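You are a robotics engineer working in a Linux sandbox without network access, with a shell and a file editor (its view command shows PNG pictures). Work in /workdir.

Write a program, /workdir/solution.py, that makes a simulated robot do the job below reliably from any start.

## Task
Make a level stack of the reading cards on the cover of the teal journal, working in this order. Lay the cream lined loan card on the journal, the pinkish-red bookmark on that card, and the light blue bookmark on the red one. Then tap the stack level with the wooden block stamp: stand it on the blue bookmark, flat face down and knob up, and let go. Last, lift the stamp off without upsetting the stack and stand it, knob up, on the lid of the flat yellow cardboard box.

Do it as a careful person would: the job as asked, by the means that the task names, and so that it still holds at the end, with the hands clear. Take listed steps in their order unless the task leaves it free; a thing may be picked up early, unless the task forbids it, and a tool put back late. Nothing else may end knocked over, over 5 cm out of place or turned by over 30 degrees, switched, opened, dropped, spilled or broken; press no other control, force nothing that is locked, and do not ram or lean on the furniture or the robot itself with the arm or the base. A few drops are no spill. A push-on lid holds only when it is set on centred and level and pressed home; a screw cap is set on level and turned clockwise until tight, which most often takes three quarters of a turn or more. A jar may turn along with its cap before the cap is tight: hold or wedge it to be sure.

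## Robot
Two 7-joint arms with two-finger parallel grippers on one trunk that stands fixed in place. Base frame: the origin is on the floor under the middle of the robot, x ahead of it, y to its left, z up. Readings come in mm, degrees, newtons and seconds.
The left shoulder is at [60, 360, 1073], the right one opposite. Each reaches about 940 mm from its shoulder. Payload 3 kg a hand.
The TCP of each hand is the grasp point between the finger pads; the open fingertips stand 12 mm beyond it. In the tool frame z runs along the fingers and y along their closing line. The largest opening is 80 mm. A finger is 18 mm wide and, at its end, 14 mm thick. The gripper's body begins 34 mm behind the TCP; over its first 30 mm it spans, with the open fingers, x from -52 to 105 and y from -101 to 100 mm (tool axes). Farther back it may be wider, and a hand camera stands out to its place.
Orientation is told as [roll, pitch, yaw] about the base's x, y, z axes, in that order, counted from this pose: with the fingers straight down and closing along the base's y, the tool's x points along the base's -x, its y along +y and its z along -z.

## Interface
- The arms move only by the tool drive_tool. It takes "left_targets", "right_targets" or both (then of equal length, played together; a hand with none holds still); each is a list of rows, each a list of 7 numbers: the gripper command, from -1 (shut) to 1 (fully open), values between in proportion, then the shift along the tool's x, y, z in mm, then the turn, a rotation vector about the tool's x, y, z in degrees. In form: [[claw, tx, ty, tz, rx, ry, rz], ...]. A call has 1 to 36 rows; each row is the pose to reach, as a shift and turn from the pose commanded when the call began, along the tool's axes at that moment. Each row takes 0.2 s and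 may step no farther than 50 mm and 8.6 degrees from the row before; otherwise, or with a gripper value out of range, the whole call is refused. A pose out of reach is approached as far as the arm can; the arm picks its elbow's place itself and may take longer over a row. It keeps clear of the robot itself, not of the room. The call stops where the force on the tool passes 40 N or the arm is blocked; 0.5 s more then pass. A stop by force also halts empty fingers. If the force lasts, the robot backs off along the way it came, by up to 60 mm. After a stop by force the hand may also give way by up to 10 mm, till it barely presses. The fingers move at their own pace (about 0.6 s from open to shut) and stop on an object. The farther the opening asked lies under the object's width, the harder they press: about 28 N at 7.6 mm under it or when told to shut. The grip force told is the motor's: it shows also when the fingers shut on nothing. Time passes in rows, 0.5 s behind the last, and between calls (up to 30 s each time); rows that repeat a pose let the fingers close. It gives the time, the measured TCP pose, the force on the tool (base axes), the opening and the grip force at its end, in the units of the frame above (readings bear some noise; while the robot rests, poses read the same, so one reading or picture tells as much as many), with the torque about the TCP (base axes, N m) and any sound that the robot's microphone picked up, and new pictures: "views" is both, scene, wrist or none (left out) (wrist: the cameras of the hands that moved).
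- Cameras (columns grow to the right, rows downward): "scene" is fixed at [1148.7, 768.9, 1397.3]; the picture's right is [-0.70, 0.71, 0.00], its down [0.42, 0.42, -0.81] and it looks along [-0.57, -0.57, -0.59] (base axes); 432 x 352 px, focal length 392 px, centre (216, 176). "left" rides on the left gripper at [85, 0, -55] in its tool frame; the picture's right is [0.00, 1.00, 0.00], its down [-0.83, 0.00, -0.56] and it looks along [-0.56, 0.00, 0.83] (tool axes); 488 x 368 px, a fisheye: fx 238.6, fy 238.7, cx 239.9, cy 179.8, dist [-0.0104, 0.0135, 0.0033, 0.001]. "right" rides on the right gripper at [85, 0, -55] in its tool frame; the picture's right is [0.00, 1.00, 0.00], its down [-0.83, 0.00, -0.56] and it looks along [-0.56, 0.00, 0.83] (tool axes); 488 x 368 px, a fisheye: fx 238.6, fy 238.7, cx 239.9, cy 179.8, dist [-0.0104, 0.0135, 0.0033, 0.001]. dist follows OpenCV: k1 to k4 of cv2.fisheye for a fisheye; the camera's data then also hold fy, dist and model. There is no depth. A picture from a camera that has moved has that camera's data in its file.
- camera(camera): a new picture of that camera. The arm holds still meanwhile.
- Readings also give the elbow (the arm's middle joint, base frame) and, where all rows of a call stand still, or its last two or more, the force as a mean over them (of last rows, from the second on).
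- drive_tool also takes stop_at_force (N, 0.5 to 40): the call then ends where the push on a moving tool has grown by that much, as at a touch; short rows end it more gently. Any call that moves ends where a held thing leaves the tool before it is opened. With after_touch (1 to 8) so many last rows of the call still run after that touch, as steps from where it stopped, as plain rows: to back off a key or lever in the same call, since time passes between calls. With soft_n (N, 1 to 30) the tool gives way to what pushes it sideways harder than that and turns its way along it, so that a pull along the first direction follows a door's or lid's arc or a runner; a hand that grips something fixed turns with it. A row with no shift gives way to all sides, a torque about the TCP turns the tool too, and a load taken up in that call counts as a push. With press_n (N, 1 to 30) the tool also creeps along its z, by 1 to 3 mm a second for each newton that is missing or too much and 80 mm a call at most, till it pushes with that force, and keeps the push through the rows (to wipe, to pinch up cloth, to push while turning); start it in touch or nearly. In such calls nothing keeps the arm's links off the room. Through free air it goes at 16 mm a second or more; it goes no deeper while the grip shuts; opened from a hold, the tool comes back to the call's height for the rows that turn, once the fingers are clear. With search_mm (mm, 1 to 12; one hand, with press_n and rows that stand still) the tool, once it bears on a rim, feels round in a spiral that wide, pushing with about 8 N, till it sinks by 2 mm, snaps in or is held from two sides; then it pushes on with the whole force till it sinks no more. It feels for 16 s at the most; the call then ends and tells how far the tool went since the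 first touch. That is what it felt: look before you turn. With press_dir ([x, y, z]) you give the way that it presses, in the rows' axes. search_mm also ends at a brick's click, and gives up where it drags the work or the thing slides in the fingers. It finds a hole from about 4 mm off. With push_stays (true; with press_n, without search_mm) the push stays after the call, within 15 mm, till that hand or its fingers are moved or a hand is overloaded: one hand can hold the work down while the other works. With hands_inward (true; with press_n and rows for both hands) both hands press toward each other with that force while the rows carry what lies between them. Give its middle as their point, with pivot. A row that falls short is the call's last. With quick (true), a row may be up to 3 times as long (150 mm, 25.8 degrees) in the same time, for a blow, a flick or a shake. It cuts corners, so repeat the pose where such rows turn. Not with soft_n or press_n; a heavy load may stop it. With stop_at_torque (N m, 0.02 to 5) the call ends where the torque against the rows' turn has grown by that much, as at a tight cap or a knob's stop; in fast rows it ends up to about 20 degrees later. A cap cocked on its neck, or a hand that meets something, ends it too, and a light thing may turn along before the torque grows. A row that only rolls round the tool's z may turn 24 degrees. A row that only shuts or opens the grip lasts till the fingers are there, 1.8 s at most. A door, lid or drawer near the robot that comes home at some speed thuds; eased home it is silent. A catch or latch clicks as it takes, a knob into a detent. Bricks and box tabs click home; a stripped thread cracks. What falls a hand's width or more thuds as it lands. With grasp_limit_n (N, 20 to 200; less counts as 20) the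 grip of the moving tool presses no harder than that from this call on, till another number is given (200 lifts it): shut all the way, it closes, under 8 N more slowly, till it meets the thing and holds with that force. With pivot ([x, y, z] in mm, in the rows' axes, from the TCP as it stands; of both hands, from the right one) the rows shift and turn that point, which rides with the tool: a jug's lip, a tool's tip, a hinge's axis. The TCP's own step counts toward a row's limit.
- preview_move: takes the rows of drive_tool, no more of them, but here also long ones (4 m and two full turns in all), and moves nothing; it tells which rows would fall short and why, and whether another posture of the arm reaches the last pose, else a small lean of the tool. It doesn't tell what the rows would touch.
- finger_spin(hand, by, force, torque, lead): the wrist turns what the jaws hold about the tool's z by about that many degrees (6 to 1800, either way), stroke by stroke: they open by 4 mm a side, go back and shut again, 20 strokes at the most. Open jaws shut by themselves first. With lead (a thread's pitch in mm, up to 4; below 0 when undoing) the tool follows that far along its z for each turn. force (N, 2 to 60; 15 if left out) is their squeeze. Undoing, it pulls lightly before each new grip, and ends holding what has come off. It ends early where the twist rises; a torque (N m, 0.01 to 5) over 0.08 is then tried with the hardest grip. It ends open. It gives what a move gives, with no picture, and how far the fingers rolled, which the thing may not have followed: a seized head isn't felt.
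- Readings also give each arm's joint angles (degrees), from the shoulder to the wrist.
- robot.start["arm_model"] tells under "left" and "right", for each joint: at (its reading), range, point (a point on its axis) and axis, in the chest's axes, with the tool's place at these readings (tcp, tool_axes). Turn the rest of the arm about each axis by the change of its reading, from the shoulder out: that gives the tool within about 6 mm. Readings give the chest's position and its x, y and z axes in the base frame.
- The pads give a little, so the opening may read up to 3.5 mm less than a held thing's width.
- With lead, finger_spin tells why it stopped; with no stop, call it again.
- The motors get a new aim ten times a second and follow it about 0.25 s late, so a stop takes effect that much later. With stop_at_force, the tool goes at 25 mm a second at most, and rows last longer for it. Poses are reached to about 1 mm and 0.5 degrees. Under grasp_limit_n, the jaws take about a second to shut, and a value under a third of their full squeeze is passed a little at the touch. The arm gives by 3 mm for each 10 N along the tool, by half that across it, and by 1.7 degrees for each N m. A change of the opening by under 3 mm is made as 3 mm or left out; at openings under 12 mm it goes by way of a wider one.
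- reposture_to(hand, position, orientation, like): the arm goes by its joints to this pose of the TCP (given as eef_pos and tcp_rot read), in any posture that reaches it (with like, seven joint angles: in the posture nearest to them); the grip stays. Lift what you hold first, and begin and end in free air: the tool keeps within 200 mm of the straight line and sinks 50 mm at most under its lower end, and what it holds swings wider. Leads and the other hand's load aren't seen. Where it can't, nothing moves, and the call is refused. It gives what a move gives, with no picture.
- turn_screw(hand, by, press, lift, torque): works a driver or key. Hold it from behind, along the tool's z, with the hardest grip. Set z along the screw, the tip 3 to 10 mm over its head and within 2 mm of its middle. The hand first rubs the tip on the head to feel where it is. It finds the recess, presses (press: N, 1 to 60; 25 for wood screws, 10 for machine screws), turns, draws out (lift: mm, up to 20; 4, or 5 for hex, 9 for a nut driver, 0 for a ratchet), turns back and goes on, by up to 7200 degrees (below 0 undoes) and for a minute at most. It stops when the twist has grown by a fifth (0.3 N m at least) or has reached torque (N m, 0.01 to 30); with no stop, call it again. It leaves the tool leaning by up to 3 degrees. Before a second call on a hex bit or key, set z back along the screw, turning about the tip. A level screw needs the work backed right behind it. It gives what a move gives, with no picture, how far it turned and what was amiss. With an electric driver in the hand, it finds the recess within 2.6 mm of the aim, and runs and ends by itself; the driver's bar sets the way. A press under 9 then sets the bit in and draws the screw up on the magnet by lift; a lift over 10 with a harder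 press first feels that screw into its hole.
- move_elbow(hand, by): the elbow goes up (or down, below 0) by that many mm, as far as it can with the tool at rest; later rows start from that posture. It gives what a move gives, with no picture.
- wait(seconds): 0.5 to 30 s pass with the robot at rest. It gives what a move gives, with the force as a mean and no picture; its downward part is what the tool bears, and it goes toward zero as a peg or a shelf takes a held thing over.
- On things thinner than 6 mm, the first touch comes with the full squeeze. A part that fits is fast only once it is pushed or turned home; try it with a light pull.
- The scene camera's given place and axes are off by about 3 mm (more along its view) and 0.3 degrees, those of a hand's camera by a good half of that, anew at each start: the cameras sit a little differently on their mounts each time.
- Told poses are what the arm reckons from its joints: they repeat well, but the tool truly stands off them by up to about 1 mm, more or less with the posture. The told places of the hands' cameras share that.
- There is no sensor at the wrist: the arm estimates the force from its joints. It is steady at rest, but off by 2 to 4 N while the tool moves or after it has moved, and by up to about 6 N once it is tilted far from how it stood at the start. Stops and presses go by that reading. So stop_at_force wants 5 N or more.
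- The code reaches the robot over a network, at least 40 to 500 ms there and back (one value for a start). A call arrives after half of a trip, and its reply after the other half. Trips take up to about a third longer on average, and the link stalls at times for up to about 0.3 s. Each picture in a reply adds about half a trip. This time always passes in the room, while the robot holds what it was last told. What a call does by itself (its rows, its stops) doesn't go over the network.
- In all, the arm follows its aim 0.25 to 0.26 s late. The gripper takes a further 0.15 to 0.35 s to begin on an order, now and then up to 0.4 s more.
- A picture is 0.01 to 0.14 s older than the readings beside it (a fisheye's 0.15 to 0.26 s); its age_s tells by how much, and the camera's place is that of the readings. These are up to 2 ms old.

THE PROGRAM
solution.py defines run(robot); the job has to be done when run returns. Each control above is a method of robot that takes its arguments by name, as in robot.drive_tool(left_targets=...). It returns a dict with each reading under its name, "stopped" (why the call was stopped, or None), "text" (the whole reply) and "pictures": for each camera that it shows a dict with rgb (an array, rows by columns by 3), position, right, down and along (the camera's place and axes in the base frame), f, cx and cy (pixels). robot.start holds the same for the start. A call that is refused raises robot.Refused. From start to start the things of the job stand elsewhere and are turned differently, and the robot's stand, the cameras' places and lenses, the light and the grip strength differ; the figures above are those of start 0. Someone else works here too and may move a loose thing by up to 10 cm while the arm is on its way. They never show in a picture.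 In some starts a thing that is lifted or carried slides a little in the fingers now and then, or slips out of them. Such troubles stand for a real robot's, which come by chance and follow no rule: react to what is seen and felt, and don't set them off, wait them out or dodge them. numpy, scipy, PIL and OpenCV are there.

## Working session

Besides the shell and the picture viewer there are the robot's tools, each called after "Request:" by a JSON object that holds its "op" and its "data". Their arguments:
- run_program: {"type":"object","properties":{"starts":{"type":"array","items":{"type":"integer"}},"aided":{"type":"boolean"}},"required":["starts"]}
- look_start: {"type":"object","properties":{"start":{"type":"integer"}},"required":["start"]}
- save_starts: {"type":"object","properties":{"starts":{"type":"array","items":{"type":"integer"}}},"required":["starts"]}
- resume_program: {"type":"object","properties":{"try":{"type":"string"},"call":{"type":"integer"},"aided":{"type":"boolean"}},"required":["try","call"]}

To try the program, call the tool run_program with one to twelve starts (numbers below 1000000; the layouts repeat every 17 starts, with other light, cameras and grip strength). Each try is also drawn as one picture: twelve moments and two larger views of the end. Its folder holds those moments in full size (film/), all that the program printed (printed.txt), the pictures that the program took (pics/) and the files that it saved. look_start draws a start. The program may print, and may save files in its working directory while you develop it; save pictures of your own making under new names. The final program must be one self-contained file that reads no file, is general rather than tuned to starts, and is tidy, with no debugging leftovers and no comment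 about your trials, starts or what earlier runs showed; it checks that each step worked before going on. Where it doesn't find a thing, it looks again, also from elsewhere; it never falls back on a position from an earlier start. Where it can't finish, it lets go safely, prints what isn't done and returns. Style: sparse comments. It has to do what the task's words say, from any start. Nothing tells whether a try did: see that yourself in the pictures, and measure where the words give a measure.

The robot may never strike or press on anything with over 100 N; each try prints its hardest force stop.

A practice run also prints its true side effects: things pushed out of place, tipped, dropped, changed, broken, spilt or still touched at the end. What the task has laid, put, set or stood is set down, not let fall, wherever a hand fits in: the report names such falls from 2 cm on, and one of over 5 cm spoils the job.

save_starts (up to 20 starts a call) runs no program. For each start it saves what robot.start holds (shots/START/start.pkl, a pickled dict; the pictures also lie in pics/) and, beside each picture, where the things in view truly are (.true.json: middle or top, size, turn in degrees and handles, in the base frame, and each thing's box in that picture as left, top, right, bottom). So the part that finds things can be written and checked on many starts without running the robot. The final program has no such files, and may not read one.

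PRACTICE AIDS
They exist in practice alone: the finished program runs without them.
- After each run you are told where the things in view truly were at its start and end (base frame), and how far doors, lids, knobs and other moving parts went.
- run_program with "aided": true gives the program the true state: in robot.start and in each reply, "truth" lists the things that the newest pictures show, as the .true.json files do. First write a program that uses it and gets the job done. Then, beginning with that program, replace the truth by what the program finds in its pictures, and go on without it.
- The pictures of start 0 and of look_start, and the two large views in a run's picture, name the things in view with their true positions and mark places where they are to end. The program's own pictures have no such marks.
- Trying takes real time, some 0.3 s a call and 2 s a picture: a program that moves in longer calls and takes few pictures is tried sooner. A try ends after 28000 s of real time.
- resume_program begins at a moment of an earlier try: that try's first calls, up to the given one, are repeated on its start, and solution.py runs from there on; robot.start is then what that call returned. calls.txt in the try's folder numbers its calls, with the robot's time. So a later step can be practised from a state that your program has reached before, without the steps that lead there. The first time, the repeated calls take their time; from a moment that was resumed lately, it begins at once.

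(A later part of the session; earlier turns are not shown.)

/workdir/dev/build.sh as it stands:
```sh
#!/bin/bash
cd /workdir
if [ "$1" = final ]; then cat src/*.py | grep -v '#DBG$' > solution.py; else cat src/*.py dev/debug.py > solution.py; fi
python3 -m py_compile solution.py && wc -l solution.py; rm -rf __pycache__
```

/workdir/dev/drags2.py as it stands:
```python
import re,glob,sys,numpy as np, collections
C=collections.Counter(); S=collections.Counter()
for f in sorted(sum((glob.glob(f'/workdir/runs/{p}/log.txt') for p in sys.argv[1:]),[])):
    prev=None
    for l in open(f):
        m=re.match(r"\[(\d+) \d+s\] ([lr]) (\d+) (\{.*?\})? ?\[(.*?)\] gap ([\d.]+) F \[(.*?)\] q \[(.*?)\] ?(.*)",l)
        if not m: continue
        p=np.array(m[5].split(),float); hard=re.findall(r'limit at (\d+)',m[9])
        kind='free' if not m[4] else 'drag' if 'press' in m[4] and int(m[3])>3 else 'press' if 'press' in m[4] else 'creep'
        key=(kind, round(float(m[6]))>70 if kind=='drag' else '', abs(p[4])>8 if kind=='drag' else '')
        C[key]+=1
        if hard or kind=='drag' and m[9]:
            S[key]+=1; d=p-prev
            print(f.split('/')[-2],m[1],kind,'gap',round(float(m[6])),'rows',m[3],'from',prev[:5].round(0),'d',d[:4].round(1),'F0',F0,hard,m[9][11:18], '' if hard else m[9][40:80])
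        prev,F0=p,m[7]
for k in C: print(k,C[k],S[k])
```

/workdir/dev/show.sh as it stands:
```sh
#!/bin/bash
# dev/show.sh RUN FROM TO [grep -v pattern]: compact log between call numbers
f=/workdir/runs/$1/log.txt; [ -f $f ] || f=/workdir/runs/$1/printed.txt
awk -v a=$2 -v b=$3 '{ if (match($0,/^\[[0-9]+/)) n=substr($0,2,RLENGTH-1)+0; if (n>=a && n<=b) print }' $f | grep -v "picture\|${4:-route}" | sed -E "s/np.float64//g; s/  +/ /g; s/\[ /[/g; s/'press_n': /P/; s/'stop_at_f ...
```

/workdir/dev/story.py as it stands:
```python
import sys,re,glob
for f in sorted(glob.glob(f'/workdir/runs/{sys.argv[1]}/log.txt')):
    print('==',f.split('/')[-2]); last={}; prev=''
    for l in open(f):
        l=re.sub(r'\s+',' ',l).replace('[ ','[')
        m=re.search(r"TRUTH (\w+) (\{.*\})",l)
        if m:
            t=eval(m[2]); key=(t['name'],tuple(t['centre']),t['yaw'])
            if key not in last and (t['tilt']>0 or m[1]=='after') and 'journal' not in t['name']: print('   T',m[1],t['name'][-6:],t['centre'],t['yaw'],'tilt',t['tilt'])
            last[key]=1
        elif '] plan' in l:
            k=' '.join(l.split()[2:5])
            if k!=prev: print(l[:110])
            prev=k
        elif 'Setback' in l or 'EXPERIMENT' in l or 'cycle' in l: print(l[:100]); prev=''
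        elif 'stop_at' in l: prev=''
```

```bash
cd /workdir && dev/build.sh && cp -r src /tmp/src_017
```

```text
1667 solution.py
```

Request:
{"op": "run_program", "data": {"starts": [71,72,73,74,75,76,77,78,79,80,81,82]}}

```text
start 71: the program ran to its end; ended at 303 s after 148 calls; force stops 1, the hardest at 40 N; side effects: none; picture: runs/017_start71/film.png
truly, at the start (base frame, mm): loan card middle [698.0, 347.0, 760.0], turned 164.0 degrees; hand-bound journal middle [680.0, -44.0, 769.0], turned 172.0 degrees; wooden bookmark middle [560.0, 49.0, 761.0], turned 94.0 degrees; wooden bookmark middle [658.0, -194.0, 761.0], turned 117.0 degrees; rubber stamp middle [871.0, 282.0, 796.0], turned -151.0 degrees; book plate box middle [664.0, -464.0, 771.0], turned 124.0 degrees; tag embosser lever middle [856.0, -319.0, 979.0], turned to -0.0 degrees (shut 0.0, open 70.0); tag embosser ram middle [871.0, -321.0, 824.0], slid to -0.0 (shut -1.0, open 30.0); badge middle [804.0, -184.0, 763.0], turned -96.0 degrees; leather tag middle [802.0, -410.0, 762.0], turned -96.0 degrees; badge press lever middle [914.0, -74.0, 1064.0], turned to -0.0 degrees (shut 0.0, open 70.0); press-on nail set middle [830.0, 186.0, 771.0], turned -96.0 degrees; badge middle [872.0, -190.0, 763.0], turned -87.0 degrees; press-on nail set middle [875.0, 181.0, 771.0], turned -92.0 degrees; leather tag middle [897.0, -419.0, 762.0], turned -91.0 degrees; badge press ram middle [935.0, -76.0, 853.0], slid to -0.0 (shut -1.0, open 34.0)
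truly, at the end (base frame, mm): loan card middle [682.0, -42.0, 778.0], turned 81.0 degrees; hand-bound journal middle [680.0, -44.0, 769.0], turned 172.0 degrees; wooden bookmark middle [681.0, -40.0, 780.0], turned 80.0 degrees; wooden bookmark middle [680.0, -43.0, 783.0], turned 80.0 degrees; rubber stamp middle [663.0, -466.0, 818.0], turned 62.0 degrees; book plate box middle [663.0, -464.0, 771.0], turned 124.0 degrees
truly, parts that move: tag embosser lever turns from 0 (shut) to 70 (open) degrees: -0 at the start, -0 to -0 on the way, -0 at the end; tag embosser ram slides from -1 (shut) to 30 (open) mm: -0 at the start, -0 to -0 on the way, -0 at the end; badge press lever turns from 0 (shut) to 70 (open) degrees: -0 at the start, -0 to -0 on the way, -0 at the end; badge press ram slides from -1 (shut) to 34 (open) mm: -0 at the start, -0 to -0 on the way, -0 at the end; nail lamp 60 second button slides from 0 (shut) to 3 (open) mm: -0 at the start, -0 to -0 on the way, -0 at the end; nail lamp 30 second button slides from 0 (shut) to 3 (open) mm: -0 at the start, -0 to -0 on the way, -0 at the end; badge press die slide slides from 0 (shut) to 65 (open) mm: 0 at the start, 0 to 0 on the way, 0 at the end; book press hand wheel turns from 0 (shut) to 1080 (open) degrees: 0 at the start, 0 to 0 on the way, 0 at the end

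start 72: the program ran to its end; ended at 373 s after 182 calls; force stops 1, the hardest at 62 N; side effects: none; picture: runs/017_start72/film.png
truly, at the start (base frame, mm): loan card middle [728.0, 483.0, 760.0], turned -45.0 degrees; hand-bound journal middle [646.0, 172.0, 769.0], turned 177.0 degrees; wooden bookmark middle [745.0, 149.0, 761.0], turned 93.0 degrees; wooden bookmark middle [697.0, -178.0, 761.0], turned 116.0 degrees; rubber stamp middle [791.0, 144.0, 796.0], turned 175.0 degrees; book plate box middle [661.0, -404.0, 771.0], turned 92.0 degrees; press-on nail set middle [780.0, 299.0, 771.0], turned -87.0 degrees; press-on nail set middle [825.0, 301.0, 771.0], turned -83.0 degrees; tag embosser lever middle [885.0, -196.0, 979.0], turned to -0.0 degrees (shut 0.0, open 70.0); press-on nail set middle [870.0, 304.0, 771.0], turned -79.0 degrees; leather tag middle [846.0, -294.0, 762.0], turned -87.0 degrees; badge middle [812.0, -70.0, 763.0], turned -87.0 degrees; tag embosser ram middle [900.0, -195.0, 824.0], slid to -0.0 (shut -1.0, open 30.0); nail lamp 60 second button middle [942.0, 434.0, 852.0], slid to -0.0 (shut 0.0, open 3.0); nail lamp 30 second button middle [937.0, 513.0, 852.0], slid to -0.0 (shut 0.0, open 3.0); badge press lever middle [903.0, 56.0, 1064.0], turned to -0.0 degrees (shut 0.0, open 70.0)
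truly, at the end (base frame, mm): loan card middle [648.0, 174.0, 778.0], turned -93.0 degrees; hand-bound journal middle [646.0, 172.0, 769.0], turned 177.0 degrees; wooden bookmark middle [646.0, 179.0, 780.0], turned 86.0 degrees; wooden bookmark middle [643.0, 179.0, 783.0], turned 86.0 degrees; rubber stamp middle [662.0, -404.0, 818.0], turned 91.0 degrees; book plate box middle [661.0, -404.0, 771.0], turned 92.0 degrees
truly, parts that move: tag embosser lever turns from 0 (shut) to 70 (open) degrees: -0 at the start, -0 to -0 on the way, -0 at the end; tag embosser ram slides from -1 (shut) to 30 (open) mm: -0 at the start, -0 to -0 on the way, -0 at the end; nail lamp 60 second button slides from 0 (shut) to 3 (open) mm: -0 at the start, -0 to -0 on the way, -0 at the end; nail lamp 30 second button slides from 0 (shut) to 3 (open) mm: -0 at the start, -0 to -0 on the way, -0 at the end; badge press lever turns from 0 (shut) to 70 (open) degrees: -0 at the start, -0 to -0 on the way, -0 at the end; badge press ram slides from -1 (shut) to 34 (open) mm: -0 at the start, -0 to -0 on the way, -0 at the end; badge press die slide slides from 0 (shut) to 65 (open) mm: 0 at the start, 0 to 0 on the way, 0 at the end; book press hand wheel turns from 0 (shut) to 1080 (open) degrees: 0 at the start, 0 to 0 on the way, 0 at the end

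start 73: the program ran to its end; ended at 360 s after 161 calls; force stops 0; side effects: none; picture: runs/017_start73/film.png
truly, at the start (base frame, mm): loan card middle [582.0, 425.0, 760.0], turned -47.0 degrees; hand-bound journal middle [577.0, 189.0, 769.0], turned -175.0 degrees; wooden bookmark middle [608.0, -41.0, 761.0], turned 169.0 degrees; wooden bookmark middle [577.0, -162.0, 761.0], turned 172.0 degrees; rubber stamp middle [813.0, 108.0, 796.0], turned -79.0 degrees; book plate box middle [731.0, -477.0, 771.0], turned 128.0 degrees; tag embosser lever middle [868.0, -197.0, 979.0], turned to -0.0 degrees (shut 0.0, open 70.0); press-on nail set middle [792.0, 302.0, 771.0], turned -90.0 degrees; leather tag middle [824.0, -292.0, 762.0], turned -90.0 degrees; badge middle [803.0, -68.0, 763.0], turned -90.0 degrees
truly, at the end (base frame, mm): loan card middle [578.0, 191.0, 778.0], turned -85.0 degrees; hand-bound journal middle [577.0, 189.0, 769.0], turned -175.0 degrees; wooden bookmark middle [577.0, 190.0, 780.0], turned 96.0 degrees; wooden bookmark middle [577.0, 188.0, 783.0], turned 96.0 degrees; rubber stamp middle [728.0, -477.0, 818.0], turned -110.0 degrees; book plate box middle [731.0, -477.0, 771.0], turned 128.0 degrees
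truly, parts that move: tag embosser lever turns from 0 (shut) to 70 (open) degrees: -0 at the start, -0 to -0 on the way, -0 at the end; badge press lever turns from 0 (shut) to 70 (open) degrees: -0 at the start, -0 to -0 on the way, -0 at the end; badge press ram slides from -1 (shut) to 34 (open) mm: -0 at the start, -0 to -0 on the way, -0 at the end; badge press die slide slides from 0 (shut) to 65 (open) mm: 0 at the start, 0 to 0 on the way, 0 at the end; nail lamp 60 second button slides from 0 (shut) to 3 (open) mm: -0 at the start, -0 to -0 on the way, -0 at the end; nail lamp 30 second button slides from 0 (shut) to 3 (open) mm: -0 at the start, -0 to -0 on the way, -0 at the end; nail lamp tray slides from 0 (shut) to 120 (open) mm: 0 at the start, 0 to 0 on the way, 0 at the end; tag embosser ram slides from -1 (shut) to 30 (open) mm: -0 at the start, -0 to -0 on the way, -0 at the end

start 74: the program ran to its end; ended at 345 s after 150 calls; force stops 0; side effects: none; picture: runs/017_start74/film.png
truly, at the start (base frame, mm): loan card middle [672.0, 365.0, 760.0], turned -28.0 degrees; hand-bound journal middle [784.0, 87.0, 769.0], turned 92.0 degrees; wooden bookmark middle [706.0, -89.0, 761.0], turned 60.0 degrees; wooden bookmark middle [613.0, -189.0, 761.0], turned 178.0 degrees; rubber stamp middle [939.0, 163.0, 796.0], turned 145.0 degrees; book plate box middle [753.0, -336.0, 771.0], turned -12.0 degrees; tag embosser lever middle [921.0, -232.0, 979.0], turned to -0.0 degrees (shut 0.0, open 70.0); press-on nail set middle [828.0, 264.0, 771.0], turned -88.0 degrees; press-on nail set middle [873.0, 266.0, 771.0], turned -84.0 degrees
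truly, at the end (base frame, mm): loan card middle [780.0, 89.0, 778.0], turned 2.0 degrees; hand-bound journal middle [784.0, 87.0, 769.0], turned 92.0 degrees; wooden bookmark middle [780.0, 90.0, 780.0], turned 1.0 degrees; wooden bookmark middle [778.0, 93.0, 783.0], turned -179.0 degrees; rubber stamp middle [759.0, -335.0, 818.0], turned -160.0 degrees; book plate box middle [754.0, -335.0, 771.0], turned -12.0 degrees
truly, parts that move: tag embosser lever turns from 0 (shut) to 70 (open) degrees: -0 at the start, -0 to -0 on the way, -0 at the end; badge press lever turns from 0 (shut) to 70 (open) degrees: -0 at the start, -0 to -0 on the way, -0 at the end; badge press ram slides from -1 (shut) to 34 (open) mm: -0 at the start, -0 to -0 on the way, -0 at the end; badge press die slide slides from 0 (shut) to 65 (open) mm: 0 at the start, 0 to 0 on the way, 0 at the end; nail lamp 60 second button slides from 0 (shut) to 3 (open) mm: -0 at the start, -0 to -0 on the way, -0 at the end; nail lamp 30 second button slides from 0 (shut) to 3 (open) mm: -0 at the start, -0 to -0 on the way, -0 at the end; nail lamp tray slides from 0 (shut) to 120 (open) mm: 0 at the start, 0 to 0 on the way, 0 at the end; tag embosser ram slides from -1 (shut) to 30 (open) mm: -0 at the start, -0 to -0 on the way, -0 at the end

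start 75: the program ran to its end; ended at 466 s after 236 calls; force stops 0; side effects: none; picture: runs/017_start75/film.png
truly, at the start (base frame, mm): loan card middle [601.0, 358.0, 760.0], turned -145.0 degrees; hand-bound journal middle [632.0, 194.0, 769.0], turned -8.0 degrees; wooden bookmark middle [698.0, 18.0, 761.0], turned 90.0 degrees; wooden bookmark middle [719.0, -131.0, 761.0], turned -55.0 degrees; rubber stamp middle [803.0, 91.0, 796.0], turned 45.0 degrees; book plate box middle [715.0, -349.0, 771.0], turned 46.0 degrees; tag embosser lever middle [906.0, -180.0, 979.0], turned to -0.0 degrees (shut 0.0, open 70.0); press-on nail set middle [826.0, 319.0, 771.0], turned -89.0 degrees; leather tag middle [862.0, -276.0, 762.0], turned -89.0 degrees; tag embosser ram middle [921.0, -180.0, 824.0], slid to -0.0 (shut -1.0, open 30.0); press-on nail set middle [871.0, 319.0, 771.0], turned -85.0 degrees; badge press lever middle [937.0, 70.0, 1064.0], turned to -0.0 degrees (shut 0.0, open 70.0); badge middle [840.0, -51.0, 763.0], turned -89.0 degrees; leather tag middle [957.0, -275.0, 762.0], turned -84.0 degrees; book press hand wheel middle [994.0, -489.0, 952.0], turned to 0.0 degrees (shut 0.0, open 1080.0); press-on nail set middle [916.0, 320.0, 771.0], turned -81.0 degrees
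truly, at the end (base frame, mm): loan card middle [631.0, 194.0, 778.0], turned 81.0 degrees; hand-bound journal middle [632.0, 194.0, 769.0], turned -8.0 degrees; wooden bookmark middle [631.0, 194.0, 780.0], turned 81.0 degrees; wooden bookmark middle [631.0, 195.0, 783.0], turned -100.0 degrees; rubber stamp middle [711.0, -351.0, 818.0], turned 45.0 degrees; book plate box middle [715.0, -349.0, 771.0], turned 46.0 degrees
truly, parts that move: tag embosser lever turns from 0 (shut) to 70 (open) degrees: -0 at the start, -0 to -0 on the way, -0 at the end; tag embosser ram slides from -1 (shut) to 30 (open) mm: -0 at the start, -0 to -0 on the way, -0 at the end; badge press lever turns from 0 (shut) to 70 (open) degrees: -0 at the start, -0 to -0 on the way, -0 at the end; book press hand wheel turns from 0 (shut) to 1080 (open) degrees: 0 at the start, 0 to 0 on the way, 0 at the end; badge press ram slides from -1 (shut) to 34 (open) mm: -0 at the start, -0 to -0 on the way, -0 at the end; badge press die slide slides from 0 (shut) to 65 (open) mm: 0 at the start, 0 to 0 on the way, 0 at the end; nail lamp 60 second button slides from 0 (shut) to 3 (open) mm: -0 at the start, -0 to -0 on the way, -0 at the end; nail lamp 30 second button slides from 0 (shut) to 3 (open) mm: -0 at the start, -0 to -0 on the way, -0 at the end
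Setback: the blue slipped from the fingers
Setback: the blue slipped from the fingers

start 76: the program ran to its end; ended at 323 s after 158 calls; force stops 0; side effects: none; picture: runs/017_start76/film.png
truly, at the start (base frame, mm): loan card middle [612.0, 364.0, 760.0], turned -21.0 degrees; hand-bound journal middle [661.0, 181.0, 769.0], turned -86.0 degrees; wooden bookmark middle [677.0, -33.0, 761.0], turned -60.0 degrees; wooden bookmark middle [680.0, -164.0, 761.0], turned -164.0 degrees; rubber stamp middle [815.0, 91.0, 796.0], turned -103.0 degrees; book plate box middle [723.0, -297.0, 771.0], turned -149.0 degrees; tag embosser lever middle [873.0, -217.0, 979.0], turned to -0.0 degrees (shut 0.0, open 70.0); press-on nail set middle [809.0, 284.0, 771.0], turned -91.0 degrees; leather tag middle [826.0, -311.0, 762.0], turned -91.0 degrees; press-on nail set middle [854.0, 283.0, 771.0], turned -87.0 degrees; tag embosser ram middle [888.0, -218.0, 824.0], slid to -0.0 (shut -1.0, open 30.0); badge middle [811.0, -86.0, 763.0], turned -91.0 degrees; press-on nail set middle [899.0, 282.0, 771.0], turned -83.0 degrees; leather tag middle [921.0, -313.0, 762.0], turned -86.0 degrees; badge press lever middle [912.0, 32.0, 1064.0], turned to -0.0 degrees (shut 0.0, open 70.0); badge middle [879.0, -88.0, 763.0], turned -82.0 degrees
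truly, at the end (base frame, mm): loan card middle [662.0, 180.0, 778.0], turned 4.0 degrees; hand-bound journal middle [661.0, 181.0, 769.0], turned -86.0 degrees; wooden bookmark middle [661.0, 179.0, 780.0], turned 4.0 degrees; wooden bookmark middle [661.0, 176.0, 783.0], turned -176.0 degrees; rubber stamp middle [722.0, -299.0, 818.0], turned 154.0 degrees; book plate box middle [724.0, -297.0, 771.0], turned -149.0 degrees
truly, parts that move: tag embosser lever turns from 0 (shut) to 70 (open) degrees: -0 at the start, -0 to -0 on the way, -0 at the end; tag embosser ram slides from -1 (shut) to 30 (open) mm: -0 at the start, -0 to -0 on the way, -0 at the end; badge press lever turns from 0 (shut) to 70 (open) degrees: -0 at the start, -0 to -0 on the way, -0 at the end; badge press ram slides from -1 (shut) to 34 (open) mm: -0 at the start, -0 to -0 on the way, -0 at the end; badge press die slide slides from 0 (shut) to 65 (open) mm: 0 at the start, 0 to 0 on the way, 0 at the end; nail lamp 60 second button slides from 0 (shut) to 3 (open) mm: -0 at the start, -0 to -0 on the way, -0 at the end; nail lamp 30 second button slides from 0 (shut) to 3 (open) mm: -0 at the start, -0 to -0 on the way, -0 at the end; book press hand wheel turns from 0 (shut) to 1080 (open) degrees: 0 at the start, 0 to 0 on the way, 0 at the end

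start 77: the program ran to its end; ended at 392 s after 162 calls; force stops 0; side effects: none; picture: runs/017_start77/film.png
truly, at the start (base frame, mm): loan card middle [710.0, 400.0, 760.0], turned 50.0 degrees; hand-bound journal middle [691.0, -30.0, 769.0], turned 154.0 degrees; wooden bookmark middle [579.0, -28.0, 761.0], turned 84.0 degrees; wooden bookmark middle [622.0, -214.0, 761.0], turned -148.0 degrees; rubber stamp middle [738.0, 307.0, 796.0], turned 178.0 degrees; book plate box middle [626.0, -469.0, 771.0], turned 15.0 degrees; tag embosser lever middle [895.0, -282.0, 979.0], turned to -0.0 degrees (shut 0.0, open 70.0); badge middle [835.0, -149.0, 763.0], turned -92.0 degrees; press-on nail set middle [838.0, 221.0, 771.0], turned -92.0 degrees; tag embosser ram middle [910.0, -282.0, 824.0], slid to -0.0 (shut -1.0, open 30.0); leather tag middle [846.0, -375.0, 762.0], turned -92.0 degrees; press-on nail set middle [883.0, 219.0, 771.0], turned -88.0 degrees; badge press lever middle [937.0, -33.0, 1064.0], turned to -0.0 degrees (shut 0.0, open 70.0); badge middle [903.0, -152.0, 763.0], turned -83.0 degrees
truly, at the end (base frame, mm): loan card middle [695.0, -32.0, 778.0], turned -116.0 degrees; hand-bound journal middle [691.0, -30.0, 769.0], turned 154.0 degrees; wooden bookmark middle [694.0, -31.0, 780.0], turned 65.0 degrees; wooden bookmark middle [696.0, -32.0, 783.0], turned -116.0 degrees; rubber stamp middle [623.0, -470.0, 818.0], turned -107.0 degrees; book plate box middle [626.0, -469.0, 771.0], turned 15.0 degrees
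truly, parts that move: tag embosser lever turns from 0 (shut) to 70 (open) degrees: -0 at the start, -0 to -0 on the way, -0 at the end; tag embosser ram slides from -1 (shut) to 30 (open) mm: -0 at the start, -0 to -0 on the way, -0 at the end; badge press lever turns from 0 (shut) to 70 (open) degrees: -0 at the start, -0 to -0 on the way, -0 at the end; badge press ram slides from -1 (shut) to 34 (open) mm: -0 at the start, -0 to -0 on the way, -0 at the end; badge press die slide slides from 0 (shut) to 65 (open) mm: 0 at the start, 0 to 0 on the way, 0 at the end; nail lamp 60 second button slides from 0 (shut) to 3 (open) mm: -0 at the start, -0 to -0 on the way, -0 at the end; nail lamp 30 second button slides from 0 (shut) to 3 (open) mm: -0 at the start, -0 to -0 on the way, -0 at the end; book press hand wheel turns from 0 (shut) to 1080 (open) degrees: 0 at the start, 0 to 0 on the way, 0 at the end

start 78: the program ran to its end; ended at 357 s after 165 calls; force stops 1, the hardest at 64 N; side effects: none; picture: runs/017_start78/film.png
truly, at the start (base frame, mm): loan card middle [722.0, 382.0, 760.0], turned 88.0 degrees; hand-bound journal middle [615.0, 172.0, 769.0], turned 149.0 degrees; wooden bookmark middle [725.0, -33.0, 761.0], turned 148.0 degrees; wooden bookmark middle [725.0, -160.0, 761.0], turned -154.0 degrees; rubber stamp middle [824.0, 102.0, 796.0], turned 13.0 degrees; book plate box middle [665.0, -329.0, 771.0], turned -37.0 degrees; press-on nail set middle [811.0, 320.0, 771.0], turned -85.0 degrees; tag embosser lever middle [933.0, -171.0, 979.0], turned to -0.0 degrees (shut 0.0, open 70.0); press-on nail set middle [856.0, 324.0, 771.0], turned -81.0 degrees; badge press lever middle [943.0, 81.0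, 1064.0], turned to -0.0 degrees (shut 0.0, open 70.0); leather tag middle [898.0, -270.0, 762.0], turned -85.0 degrees; tag embosser ram middle [948.0, -169.0, 824.0], slid to -0.0 (shut -1.0, open 30.0); press-on nail set middle [901.0, 328.0, 771.0], turned -77.0 degrees; badge middle [856.0, -47.0, 763.0], turned -85.0 degrees
truly, at the end (base frame, mm): loan card middle [623.0, 176.0, 778.0], turned 59.0 degrees; hand-bound journal middle [615.0, 172.0, 769.0], turned 149.0 degrees; wooden bookmark middle [625.0, 176.0, 780.0], turned 58.0 degrees; wooden bookmark middle [624.0, 176.0, 783.0], turned -122.0 degrees; rubber stamp middle [666.0, -330.0, 818.0], turned 53.0 degrees; book plate box middle [665.0, -329.0, 771.0], turned -37.0 degrees
truly, parts that move: tag embosser lever turns from 0 (shut) to 70 (open) degrees: -0 at the start, -0 to -0 on the way, -0 at the end; badge press lever turns from 0 (shut) to 70 (open) degrees: -0 at the start, -0 to -0 on the way, -0 at the end; tag embosser ram slides from -1 (shut) to 30 (open) mm: -0 at the start, -0 to -0 on the way, -0 at the end; badge press ram slides from -1 (shut) to 34 (open) mm: -0 at the start, -0 to -0 on the way, -0 at the end; badge press die slide slides from 0 (shut) to 65 (open) mm: 0 at the start, 0 to 0 on the way, 0 at the end; nail lamp 60 second button slides from 0 (shut) to 3 (open) mm: -0 at the start, -0 to -0 on the way, -0 at the end; nail lamp 30 second button slides from 0 (shut) to 3 (open) mm: -0 at the start, -0 to -0 on the way, -0 at the end; nail lamp tray slides from 0 (shut) to 120 (open) mm: 0 at the start, 0 to 0 on the way, 0 at the end

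start 79: the program ran to its end; ended at 367 s after 153 calls; force stops 0; side effects: none; picture: runs/017_start79/film.png
truly, at the start (base frame, mm): loan card middle [566.0, 507.0, 760.0], turned 104.0 degrees; hand-bound journal middle [645.0, 249.0, 769.0], turned 106.0 degrees; wooden bookmark middle [598.0, 36.0, 761.0], turned -29.0 degrees; wooden bookmark middle [578.0, -76.0, 761.0], turned 35.0 degrees; rubber stamp middle [761.0, 135.0, 796.0], turned -124.0 degrees; book plate box middle [708.0, -252.0, 771.0], turned 53.0 degrees; tag embosser lever middle [878.0, -138.0, 979.0], turned to -0.0 degrees (shut 0.0, open 70.0); press-on nail set middle [776.0, 357.0, 771.0], turned -87.0 degrees; leather tag middle [839.0, -236.0, 762.0], turned -87.0 degrees; tag embosser ram middle [893.0, -137.0, 824.0], slid to -0.0 (shut -1.0, open 30.0); press-on nail set middle [821.0, 359.0, 771.0], turned -83.0 degrees; badge middle [806.0, -12.0, 763.0], turned -87.0 degrees; press-on nail set middle [866.0, 362.0, 771.0], turned -79.0 degrees; leather tag middle [933.0, -230.0, 762.0], turned -82.0 degrees; badge middle [874.0, -8.0, 763.0], turned -78.0 degrees; nail lamp 60 second button middle [939.0, 491.0, 852.0], slid to -0.0 (shut 0.0, open 3.0)
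truly, at the end (base frame, mm): loan card middle [642.0, 248.0, 778.0], turned 16.0 degrees; hand-bound journal middle [645.0, 249.0, 769.0], turned 106.0 degrees; wooden bookmark middle [643.0, 249.0, 780.0], turned 15.0 degrees; wooden bookmark middle [643.0, 251.0, 783.0], turned 16.0 degrees; rubber stamp middle [708.0, -251.0, 818.0], turned -152.0 degrees; book plate box middle [708.0, -252.0, 771.0], turned 52.0 degrees
truly, parts that move: tag embosser lever turns from 0 (shut) to 70 (open) degrees: -0 at the start, -0 to -0 on the way, -0 at the end; tag embosser ram slides from -1 (shut) to 30 (open) mm: -0 at the start, -0 to -0 on the way, -0 at the end; nail lamp 60 second button slides from 0 (shut) to 3 (open) mm: -0 at the start, -0 to -0 on the way, -0 at the end; badge press lever turns from 0 (shut) to 70 (open) degrees: -0 at the start, -0 to -0 on the way, -0 at the end; book press hand wheel turns from 0 (shut) to 1080 (open) degrees: 0 at the start, 0 to 0 on the way, 0 at the end; badge press ram slides from -1 (shut) to 34 (open) mm: -0 at the start, -0 to -0 on the way, -0 at the end; badge press die slide slides from 0 (shut) to 65 (open) mm: 0 at the start, 0 to 0 on the way, 0 at the end; nail lamp 30 second button slides from 0 (shut) to 3 (open) mm: -0 at the start, -0 to -0 on the way, -0 at the end

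start 80: the program ran to its end; ended at 1102 s after 491 calls; force stops 0; side effects: stamp tipped; picture: runs/017_start80/film.png
truly, at the start (base frame, mm): loan card middle [707.0, 427.0, 760.0], turned -70.0 degrees; hand-bound journal middle [695.0, 105.0, 769.0], turned -107.0 degrees; wooden bookmark middle [622.0, -101.0, 761.0], turned 81.0 degrees; wooden bookmark middle [751.0, -145.0, 761.0], turned 86.0 degrees; rubber stamp middle [838.0, 325.0, 796.0], turned -61.0 degrees; book plate box middle [589.0, -341.0, 771.0], turned -129.0 degrees; tag embosser lever middle [881.0, -284.0, 979.0], turned to -0.0 degrees (shut 0.0, open 70.0); badge middle [825.0, -150.0, 763.0], turned -94.0 degrees; badge press lever middle [931.0, -37.0, 1064.0], turned to -0.0 degrees (shut 0.0, open 70.0); press-on nail set middle [839.0, 220.0, 771.0], turned -94.0 degrees; tag embosser ram middle [897.0, -285.0, 824.0], slid to -0.0 (shut -1.0, open 30.0); leather tag middle [831.0, -376.0, 762.0], turned -94.0 degrees; badge middle [893.0, -154.0, 763.0], turned -85.0 degrees; press-on nail set middle [883.0, 217.0, 771.0], turned -90.0 degrees; badge press ram middle [952.0, -38.0, 853.0], slid to -0.0 (shut -1.0, open 34.0); press-on nail set middle [928.0, 214.0, 771.0], turned -86.0 degrees
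truly, at the end (base frame, mm): loan card middle [696.0, 105.0, 778.0], turned -17.0 degrees; hand-bound journal middle [695.0, 105.0, 769.0], turned -107.0 degrees; wooden bookmark middle [697.0, 101.0, 780.0], turned 163.0 degrees; wooden bookmark middle [695.0, 98.0, 783.0], turned 162.0 degrees; rubber stamp middle [597.0, -59.0, 774.0], turned 175.0 degrees; book plate box middle [589.0, -341.0, 771.0], turned -129.0 degrees
truly, parts that move: tag embosser lever turns from 0 (shut) to 70 (open) degrees: -0 at the start, -0 to -0 on the way, -0 at the end; badge press lever turns from 0 (shut) to 70 (open) degrees: -0 at the start, -0 to -0 on the way, -0 at the end; tag embosser ram slides from -1 (shut) to 30 (open) mm: -0 at the start, -0 to -0 on the way, -0 at the end; badge press ram slides from -1 (shut) to 34 (open) mm: -0 at the start, -0 to -0 on the way, -0 at the end; badge press die slide slides from 0 (shut) to 65 (open) mm: 0 at the start, 0 to 0 on the way, 0 at the end; nail lamp 60 second button slides from 0 (shut) to 3 (open) mm: -0 at the start, -0 to -0 on the way, -0 at the end; nail lamp 30 second button slides from 0 (shut) to 3 (open) mm: -0 at the start, -0 to -0 on the way, -0 at the end; book press hand wheel turns from 0 (shut) to 1080 (open) degrees: 0 at the start, 0 to 0 on the way, 0 at the end
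Setback: the stamp slipped from the fingers
Setback: the fallen stamp was not felt to arrive
Setback: the stamp slipped from the fingers
Setback: there is no way to handle the fallen stamp
Setback: there is no way to handle the fallen stamp
Setback: there is no way to handle the fallen stamp
Setback: there is no way to handle the fallen stamp
Setback: there is no way to handle the fallen stamp
Setback: there is no way to handle the fallen stamp
Setback: there is no way to handle the fallen stamp
Setback: there is no way to handle the fallen stamp
Setback: the fallen stamp was not felt to arrive
Not done: stand the stamp on the box

start 81: the program ran to its end; ended at 319 s after 150 calls; force stops 0; side effects: none; picture: runs/017_start81/film.png
truly, at the start (base frame, mm): loan card middle [530.0, 473.0, 760.0], turned 144.0 degrees; hand-bound journal middle [615.0, 194.0, 769.0], turned -172.0 degrees; wooden bookmark middle [594.0, -6.0, 761.0], turned 93.0 degrees; wooden bookmark middle [750.0, -124.0, 761.0], turned -172.0 degrees; rubber stamp middle [678.0, 68.0, 796.0], turned -174.0 degrees; book plate box middle [612.0, -250.0, 771.0], turned 172.0 degrees; press-on nail set middle [760.0, 355.0, 771.0], turned -83.0 degrees; tag embosser lever middle [891.0, -133.0, 979.0], turned to -0.0 degrees (shut 0.0, open 70.0); press-on nail set middle [805.0, 361.0, 771.0], turned -79.0 degrees; press-on nail set middle [849.0, 366.0, 771.0], turned -75.0 degrees; leather tag middle [858.0, -232.0, 762.0], turned -83.0 degrees; tag embosser ram middle [907.0, -131.0, 824.0], slid to -0.0 (shut -1.0, open 30.0); badge press lever middle [896.0, 120.0, 1064.0], turned to -0.0 degrees (shut 0.0, open 70.0); nail lamp 60 second button middle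 [915.0, 499.0, 852.0], slid to -0.0 (shut 0.0, open 3.0); badge press ram middle [918.0, 122.0, 853.0], slid to -0.0 (shut -1.0, open 34.0); book press hand wheel middle [1012.0, -431.0, 952.0], turned to 0.0 degrees (shut 0.0, open 1080.0)
truly, at the end (base frame, mm): loan card middle [615.0, 197.0, 778.0], turned 98.0 degrees; hand-bound journal middle [615.0, 194.0, 769.0], turned -172.0 degrees; wooden bookmark middle [614.0, 197.0, 780.0], turned 98.0 degrees; wooden bookmark middle [612.0, 199.0, 783.0], turned -82.0 degrees; rubber stamp middle [611.0, -250.0, 818.0], turned 142.0 degrees; book plate box middle [612.0, -250.0, 771.0], turned 172.0 degrees
truly, parts that move: tag embosser lever turns from 0 (shut) to 70 (open) degrees: -0 at the start, -0 to -0 on the way, -0 at the end; tag embosser ram slides from -1 (shut) to 30 (open) mm: -0 at the start, -0 to -0 on the way, -0 at the end; badge press lever turns from 0 (shut) to 70 (open) degrees: -0 at the start, -0 to -0 on the way, -0 at the end; nail lamp 60 second button slides from 0 (shut) to 3 (open) mm: -0 at the start, -0 to -0 on the way, -0 at the end; badge press ram slides from -1 (shut) to 34 (open) mm: -0 at the start, -0 to -0 on the way, -0 at the end; book press hand wheel turns from 0 (shut) to 1080 (open) degrees: 0 at the start, 0 to 0 on the way, 0 at the end; badge press die slide slides from 0 (shut) to 65 (open) mm: 0 at the start, 0 to 0 on the way, 0 at the end; nail lamp 30 second button slides from 0 (shut) to 3 (open) mm: -0 at the start, -0 to -0 on the way, -0 at the end

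start 82: the program ran to its end; ended at 492 s after 237 calls; force stops 0; side effects: none; picture: runs/017_start82/film.png
truly, at the start (base frame, mm): loan card middle [762.0, 467.0, 760.0], turned 103.0 degrees; hand-bound journal middle [652.0, 279.0, 769.0], turned 136.0 degrees; wooden bookmark middle [789.0, 65.0, 761.0], turned 107.0 degrees; wooden bookmark middle [627.0, -81.0, 761.0], turned -94.0 degrees; rubber stamp middle [836.0, 192.0, 796.0], turned 113.0 degrees; book plate box middle [717.0, -75.0, 771.0], turned -179.0 degrees; tag embosser lever middle [901.0, -210.0, 979.0], turned to -0.0 degrees (shut 0.0, open 70.0); badge middle [832.0, -82.0, 763.0], turned -88.0 degrees; press-on nail set middle [809.0, 287.0, 771.0], turned -88.0 degrees; tag embosser ram middle [917.0, -209.0, 824.0], slid to -0.0 (shut -1.0, open 30.0); leather tag middle [860.0, -306.0, 762.0], turned -88.0 degrees; press-on nail set middle [854.0, 289.0, 771.0], turned -84.0 degrees; badge middle [900.0, -80.0, 763.0], turned -79.0 degrees; badge press lever middle [926.0, 41.0, 1064.0], turned to -0.0 degrees (shut 0.0, open 70.0)
truly, at the end (base frame, mm): loan card middle [649.0, 283.0, 778.0], turned 56.0 degrees; hand-bound journal middle [652.0, 279.0, 769.0], turned 136.0 degrees; wooden bookmark middle [648.0, 284.0, 780.0], turned 56.0 degrees; wooden bookmark middle [645.0, 283.0, 783.0], turned -125.0 degrees; rubber stamp middle [709.0, -71.0, 818.0], turned 9.0 degrees; book plate box middle [717.0, -75.0, 771.0], turned -179.0 degrees
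truly, parts that move: tag embosser lever turns from 0 (shut) to 70 (open) degrees: -0 at the start, -0 to -0 on the way, -0 at the end; tag embosser ram slides from -1 (shut) to 30 (open) mm: -0 at the start, -0 to -0 on the way, -0 at the end; badge press lever turns from 0 (shut) to 70 (open) degrees: -0 at the start, -0 to -0 on the way, -0 at the end; badge press ram slides from -1 (shut) to 34 (open) mm: -0 at the start, -0 to -0 on the way, -0 at the end; badge press die slide slides from 0 (shut) to 65 (open) mm: 0 at the start, 0 to 0 on the way, 0 at the end; nail lamp 60 second button slides from 0 (shut) to 3 (open) mm: -0 at the start, -0 to -0 on the way, -0 at the end; nail lamp 30 second button slides from 0 (shut) to 3 (open) mm: -0 at the start, -0 to -0 on the way, -0 at the end; book press hand wheel turns from 0 (shut) to 1080 (open) degrees: 0 at the start, 0 to 0 on the way, 0 at the end
Setback: the stamp slipped from the fingers
```

```bash
cd /workdir; python3 dev/story.py '017_start80' | tail -n +6; grep "stamp [0-9]" runs/017_start80/log.txt | grep -v plan | tail -n +6 | sed -E 's/  +/ /g' | cut -c1-90; python3 dev/drags2.py '017*' | sed -E 's/  +/ /g; s/\.([] ])/\1/g; s/np.//g'
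```

```text
[101 215s] plan blue right 5.3 [0. 0. 12. 0. 0. 0.] 52 [696. 100. 781.] 163 
[121 248s] plan stamp left 9.1 [0. 0. 60. 270. 30. 0.] 60 [695. 96. 784.] 343 
[140 288s] plan stamp left 6.0 [0. 0. 60. 285. 30. 0.] 60 [590. -338. 782.] 381 
[147 303s] Setback: the stamp slipped from the fingers 
[175 344s] plan fallen stamp right 14.6 [24. 0. 16. 180. 0. 0.] 42 [657. -36. 760.] 176 
[187 396s] Setback: the fallen stamp was not felt to arrive 
[221 440s] plan fallen stamp right 9.5 [26. 0. 19. 0. -45. 0.] 42 [626. -58. 780.] 504 
[232 497s] Setback: the stamp slipped from the fingers 
[258 539s] Setback: there is no way to handle the fallen stamp 
[279 589s] Setback: there is no way to handle the fallen stamp 
[300 637s] plan fallen stamp left 27.6 [18. 0. 39. 180. -25. 0.] 42 [628. -34. 760.] 86 
[304 670s] Setback: there is no way to handle the fallen stamp 
[331 715s] Setback: there is no way to handle the fallen stamp 
[352 767s] plan fallen stamp left 30.5 [18. 0. 38. 0. 25. 0.] 42 [598. -32. 760.] 176 
[355 801s] Setback: there is no way to handle the fallen stamp 
[381 839s] plan fallen stamp left 32.0 [18. 0. 38. 180. -25. 0.] 42 [657. -36. 760.] 86 
[385 873s] Setback: there is no way to handle the fallen stamp 
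[412 913s] Setback: there is no way to handle the fallen stamp 
[433 965s] Setback: there is no way to handle the fallen stamp 
[454 1014s] plan fallen stamp left 32.9 [18. 0. 37. 0. 25. 0.] 42 [598. -32. 760.] 176 
[467 1072s] Setback: the fallen stamp was not felt to arrive 
[175 344s] stamp 0.28 [ 872.5 -413.5 820. 0. 0. -4. ]
[175 344s] fallen stamp 0.5 [653. -50.5 774.5 257. 91. 92. ]
[178 376s] stamp 0.26 [666.3 -69.1 820. 0. 0. 121. ]
[178 376s] fallen stamp 0.66 [651.8 -49.6 773.5 257. 84. 89. ]
[221 440s] stamp 0.27 [ 868.5 -420.5 820. 0. 0. 176. ]
[221 440s] fallen stamp 0.46 [626.5 -58. 775. 264. 90. 88. ]
[224 469s] stamp 0.42 [636. -45.6 820. 0. 0. 61. ]
[224 469s] fallen stamp 0.7 [627.5 -52.6 771. 264. 90. 88. ]
[258 539s] stamp 0.18 [1003. 77. 820. 0. 0. 103.]
[258 539s] fallen stamp 0.56 [674. 65. 791.5 43. 73. 92. ]
[279 589s] stamp 0.27 [ 875.5 -414.5 820. 0. 0. -4. ]
[279 589s] fallen stamp 0.52 [675. 64. 789.5 41. 76. 96. ]
[300 637s] stamp 0.28 [ 871.5 -419.5 820. 0. 0. 175. ]
[300 637s] fallen stamp 0.49 [675. 61.5 789.5 42. 73. 98. ]
[304 670s] stamp 0.32 [673.5 41.8 820. 0. 0. 144. ]
[304 670s] fallen stamp 0.7 [672.5 68.3 789.3 43. 75. 89. ]
[331 715s] stamp 0.23 [595. 650. 820. 0. 0. 85.]
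[331 715s] fallen stamp 0.54 [673.5 65. 791.5 42. 73. 92. ]
[352 767s] stamp 0.25 [ 871.5 -414. 820. 0. 0. -4. ]
[352 767s] fallen stamp 0.53 [674.5 64. 791.5 41. 75. 99. ]
[355 801s] stamp 0.23 [590.8 71.6 820. 0. 0. 74. ]
[355 801s] fallen stamp 0.71 [675.8 67.1 789. 43. 73. 89. ]
[381 839s] stamp 0.27 [ 868. -419.5 820. 0. 0. 175. ]
[381 839s] fallen stamp 0.5 [674. 62.5 792. 42. 75. 99. ]
[385 873s] stamp 0.33 [664.5 51.3 820. 0. 0. 60. ]
[385 873s] fallen stamp 0.71 [672.5 68.3 791. 43. 75. 89. ]
[412 913s] stamp 0.18 [999.5 77. 820. 0. 0. 99. ]
[412 913s] fallen stamp 0.57 [674. 64. 790. 42. 74. 92.]
[433 965s] stamp 0.29 [ 872. -413.5 820. 0. 0. 2. ]
[433 965s] fallen stamp 0.53 [674. 63.5 791.5 41. 75. 95. ]
[454 1014s] stamp 0.26 [ 868.5 -419.5 820. 0. 0. 176. ]
[454 1014s] fallen stamp 0.49 [673.5 65.5 793. 43. 75. 98. ]
[457 1046s] stamp 0.25 [592.8 74. 820. 0. 0. 70. ]
[457 1046s] fallen stamp 0.7 [675.8 67. 789. 42. 73. 89. ]
017_start71 35 free gap 20 rows 2 from [610 430 773 -16 -0] d [-0.4 0 0 0 ] F0 -1 0 3 ['40'] row 1 ( 
017_start72 34 drag gap 80 rows 18 from [728 481 776 45 20] d [0.4 0.3 0.4 0.5] F0 -2 1 8 ['62'] row 2 ( 
017_start78 34 drag gap 80 rows 17 from [725 384 774 -2 -0] d [-0.8 0.8 0.1 0.9] F0 -5 0 8 ['64'] row 2 ( 
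('free', '', '') 1363 1
('creep', '', '') 323 0
('press', '', '') 39 0
('drag', False, False_) 26 0
('drag', True, True_) 4 1
('drag', True, False_) 22 1
```

```bash
cd /workdir && dev/show.sh 017_start80 178 194 "route\|flat" | sed -E 's/ q \[[^]]*\]//'; echo; dev/show.sh 017_start80 224 234 "flat" | sed -E 's/ q \[[^]]*\]//'; echo; dev/show.sh 017_start80 457 474 "route\|flat" | sed -E 's/ q \[[^]]*\]//'; cat dev/looks.py; ls runs/017_start80/*.pkl | xargs -n1 basename | tr '\n' ' '
```

```text
[178] stamp 0.26 [666.3 -69.1 820 0 0 121 ]
[178] fallen stamp 0.66 [651.8 -49.6 773.5 257 84 89 ]
[178] plan fallen stamp right 7.2 [24 0 23 180 0 0] 42 [657 -36 760] 176
[179] r 1 [652.5 -49.8 831.6 77 -0.1 0.1] gap 41.6 F [0 0 1] 
[180] r 12 {S6} [651.5 -49.7 774.6 77 0.1 -0.3] gap 41.6 F [0 -1 2] 
[181] r 5 [651.5 -49.7 774.6 77 0.1 -0.3] gap 23.9 F [0 -1 2] 
[182] r 4 [651.5 -49.5 799.7 77 0.1 -0.3] gap 23.8 F [2 0 -1] 
[183] r 17 [634 -34.9 802.9 -3.2 -0 0.2] gap 23.6 F [1 0 0] 
[185] r 1 [634 -35 798.5 -3.7 -0 0.2] gap 23.6 F [2 -2 0] 
[186] r 2 {S6} [633.9 -33.3 789.1 -3.7 -0.2 -0.2] gap 23.6 F [1 -1 2] 
[187] r 9 {S5} [634.1 -35 777.1 -3.7 -0.1 -0.2] gap 23.6 F [1 -1 4] 
[187] Setback: the fallen stamp was not felt to arrive
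[188] r 17 [622.6 -57.9 801.7 77 0.1 -0.2] gap 23.6 F [2 0 -1] 
[190] r 5 [626.7 -57 802.3 86.7 0.1 0.1] gap 23.6 F [1 0 -2] 
[192] r 1 [625.7 -58.2 799.8 86.6 0.1 0.1] gap 23.6 F [1 0 1] 
[193] r 3 {S6} [625.7 -57.3 788.5 86.6 -0.2 -0.3] gap 23.6 F [2 0 0] 
[194] r 8 {S5} [626.5 -57.5 777.1 86.3 -0 -0.1] gap 23.6 F [0 -1 3] 

[224] stamp 0.42 [636 -45.6 820 0 0 61 ]
[224] fallen stamp 0.7 [627.5 -52.6 771 264 90 88 ]
[224] plan fallen stamp right 5.3 [26 0 19 0 -45 0] 42 [627 -53 780] 504
[225] r 1 [623.2 -94.1 817.9 -95.8 -45.2 0.1] gap 41.6 F [0 -1 1] 
[226] r 12 {S6} [627.1 -55.9 778.4 -95.9 -44.8 -0.2] gap 41.6 F [-1 0 1] 
[227] r 5 [627.1 -56 778.5 -95.9 -44.8 -0.2] gap 23.9 F [-1 0 1] 
[228] r 4 [627.1 -56.2 803.3 -96 -44.8 -0.1] gap 24.3 F [1 1 0] 
[229] r 22 [626.2 -55.4 823.1 -20.7 -0 -0.3] gap 24.1 F [1 -1 -1] 
[230] r 22 [626.4 -54.6 842.6 54 45.1 -0.2] gap 24.1 F [0 0 -1] 
[230] route 150 [[626, -55, 913, 54], [566, 49, 913, 54], [626, -67, 913, 86]] 32.4 127.0
[231] r 12 [573.8 32.1 913.8 58.4 45.2 0.1] gap 24.1 F [0 1 0] 
[232] r 11 [626 -66.4 853.9 86.3 45.2 0 ] gap 0 F [0 0 2] stopped in row 10 (right hand): the held thing left the tool; the commanded pose is
[232] Setback: the stamp slipped from the fingers
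[233] r 5 [626.1 -66.6 853.9 86.2 45.2 0 ] gap 60 F [0 0 2] 
[234] r 6 [624 -102.1 889.1 86.3 45.1 0 ] gap 60 F [0 2 0] 

[457] stamp 0.25 [592.8 74 820 0 0 70 ]
[457] fallen stamp 0.7 [675.8 67 789 42 73 89 ]
[458] l 1 [654.7 47.2 847 41.8 24.6 0.1] gap 42 F [-2 -1 0] 
[459] l 12 {S6} [673.2 63.9 797 42 25.2 -0.1] gap 42 F [1 1 1] 
[460] l 5 [672.9 64.1 797.3 42.4 25.2 -0.1] gap 23.9 F [0 1 1] 
[461] l 4 [672.8 64.1 822.5 42.4 25.2 -0.1] gap 23.9 F [-1 1 0] 
[462] l 22 [622.5 14.4 850.2 -76.4 25.3 0.1] gap 23.9 F [-1 0 -1] 
[463] l 21 [579.9 -30.8 817 -183.4 25.2 -0.1] gap 23.9 F [0 1 1] 
[465] l 1 [578.9 -31.8 813.6 -183.9 25.2 -0.1] gap 23.9 F [0 0 0] 
[466] l 3 {S6} [579 -31 803.1 -183.5 24.8 0.1] gap 23.9 F [0 1 0] 
[467] l 8 {S5} [579.7 -30.7 791 -183.4 25.1 -0.1] gap 23.9 F [0 2 1] 
[467] Setback: the fallen stamp was not felt to arrive
[468] l 20 [594.1 -81.4 817.5 -93.5 24.9 0.2] gap 23.9 F [1 2 -1] 
[470] l 1 [594.7 -80.3 813.6 -93.5 24.9 0.2] gap 23.9 F [1 1 0] 
[471] l 3 {S6} [594.5 -81.2 803.1 -93.4 25.4 0 ] gap 23.9 F [-1 1 0] 
[472] l 8 {S5} [594.7 -81 791.6 -93.4 24.7 -0.3] gap 23.9 F [1 1 0] 
[473] l 21 {S6} [594.9 -80.8 780.4 -93.4 24.7 -0.3] gap 23.9 F [0 1 0] T4
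[474] l 20 {S6} [595 -80.9 780.4 -93.5 24.7 -0.3] gap 23.9 F [1 3 1] T2
import sys,pickle,numpy as np
from PIL import Image
ims=[]
for a in sys.argv[1:]:
    if '_' in a: run=a
    else: ims.append(Image.fromarray(np.asarray(pickle.load(open(f'/workdir/runs/{run}/look{int(a):03d}.pkl','rb'))['picture']['rgb'])))
c=min(3,len(ims)); S=Image.new('RGB',(488*c,368*((len(ims)+c-1)//c)))
for k,i in enumerate(ims): S.paste(i,(488*(k%c),368*(k//c)))
S.save('/workdir/dev/o.png')
look002.pkl look004.pkl look006.pkl look008.pkl look010.pkl look012.pkl look014.pkl look016.pkl look018.pkl look020.pkl look029.pkl look038.pkl look042.pkl look050.pkl look051.pkl look059.pkl look068.pkl look078.pkl look081.pkl look083.pkl look091.pkl look093.pkl look101.pkl look103.pkl look111.pkl look113.pkl look121.pkl look126.pkl look133.pkl look140.pkl look142.pkl look155.pkl look157.pkl look159.pkl look161.pkl look163.pkl look166.pkl look168.pkl look170.pkl look172.pkl look174.pkl look178.pkl look184.pkl look189.pkl look191.pkl look201.pkl look203.pkl look205.pkl look207.pkl look209.pkl look212.pkl look214.pkl look216.pkl look218.pkl look220.pkl look224.pkl look238.pkl look240.pkl look242.pkl look244.pkl look246.pkl look249.pkl look251.pkl look253.pkl look255.pkl look257.pkl look260.pkl look262.pkl look264.pkl look266.pkl look268.pkl look270.pkl look272.pkl look274.pkl look276.pkl look278.pkl look281.pkl look283.pkl look285.pkl look287.pkl look289.pkl look291.pkl look293.pkl look295.pkl look297.pkl look299.pkl look304.pkl look312.pkl look314.pkl look316.pkl look318.pkl look320.pkl look322.pkl look324.pkl look326.pkl look328.pkl look330.pkl look333.pkl look335.pkl look337.pkl look339.pkl look341.pkl look343.pkl look345.pkl look347.pkl look349.pkl look351.pkl look355.pkl look362.pkl look364.pkl look366.pkl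 look368.pkl look370.pkl look372.pkl look374.pkl look376.pkl look378.pkl look380.pkl look385.pkl look393.pkl look395.pkl look397.pkl look399.pkl look401.pkl look403.pkl look405.pkl look407.pkl look409.pkl look411.pkl look414.pkl look416.pkl look418.pkl look420.pkl look422.pkl look424.pkl look426.pkl look428.pkl look430.pkl look432.pkl look435.pkl look437.pkl look439.pkl look441.pkl look443.pkl look445.pkl look447.pkl look449.pkl look451.pkl look453.pkl look457.pkl look464.pkl look469.pkl views1.pkl views10.pkl views11.pkl views12.pkl views2.pkl views3.pkl views4.pkl views5.pkl views6.pkl views7.pkl views8.pkl views9.pkl 
```

```bash
cd /workdir && python3 dev/looks.py 017_start80 304 457 464
```

```text
(no output)
```

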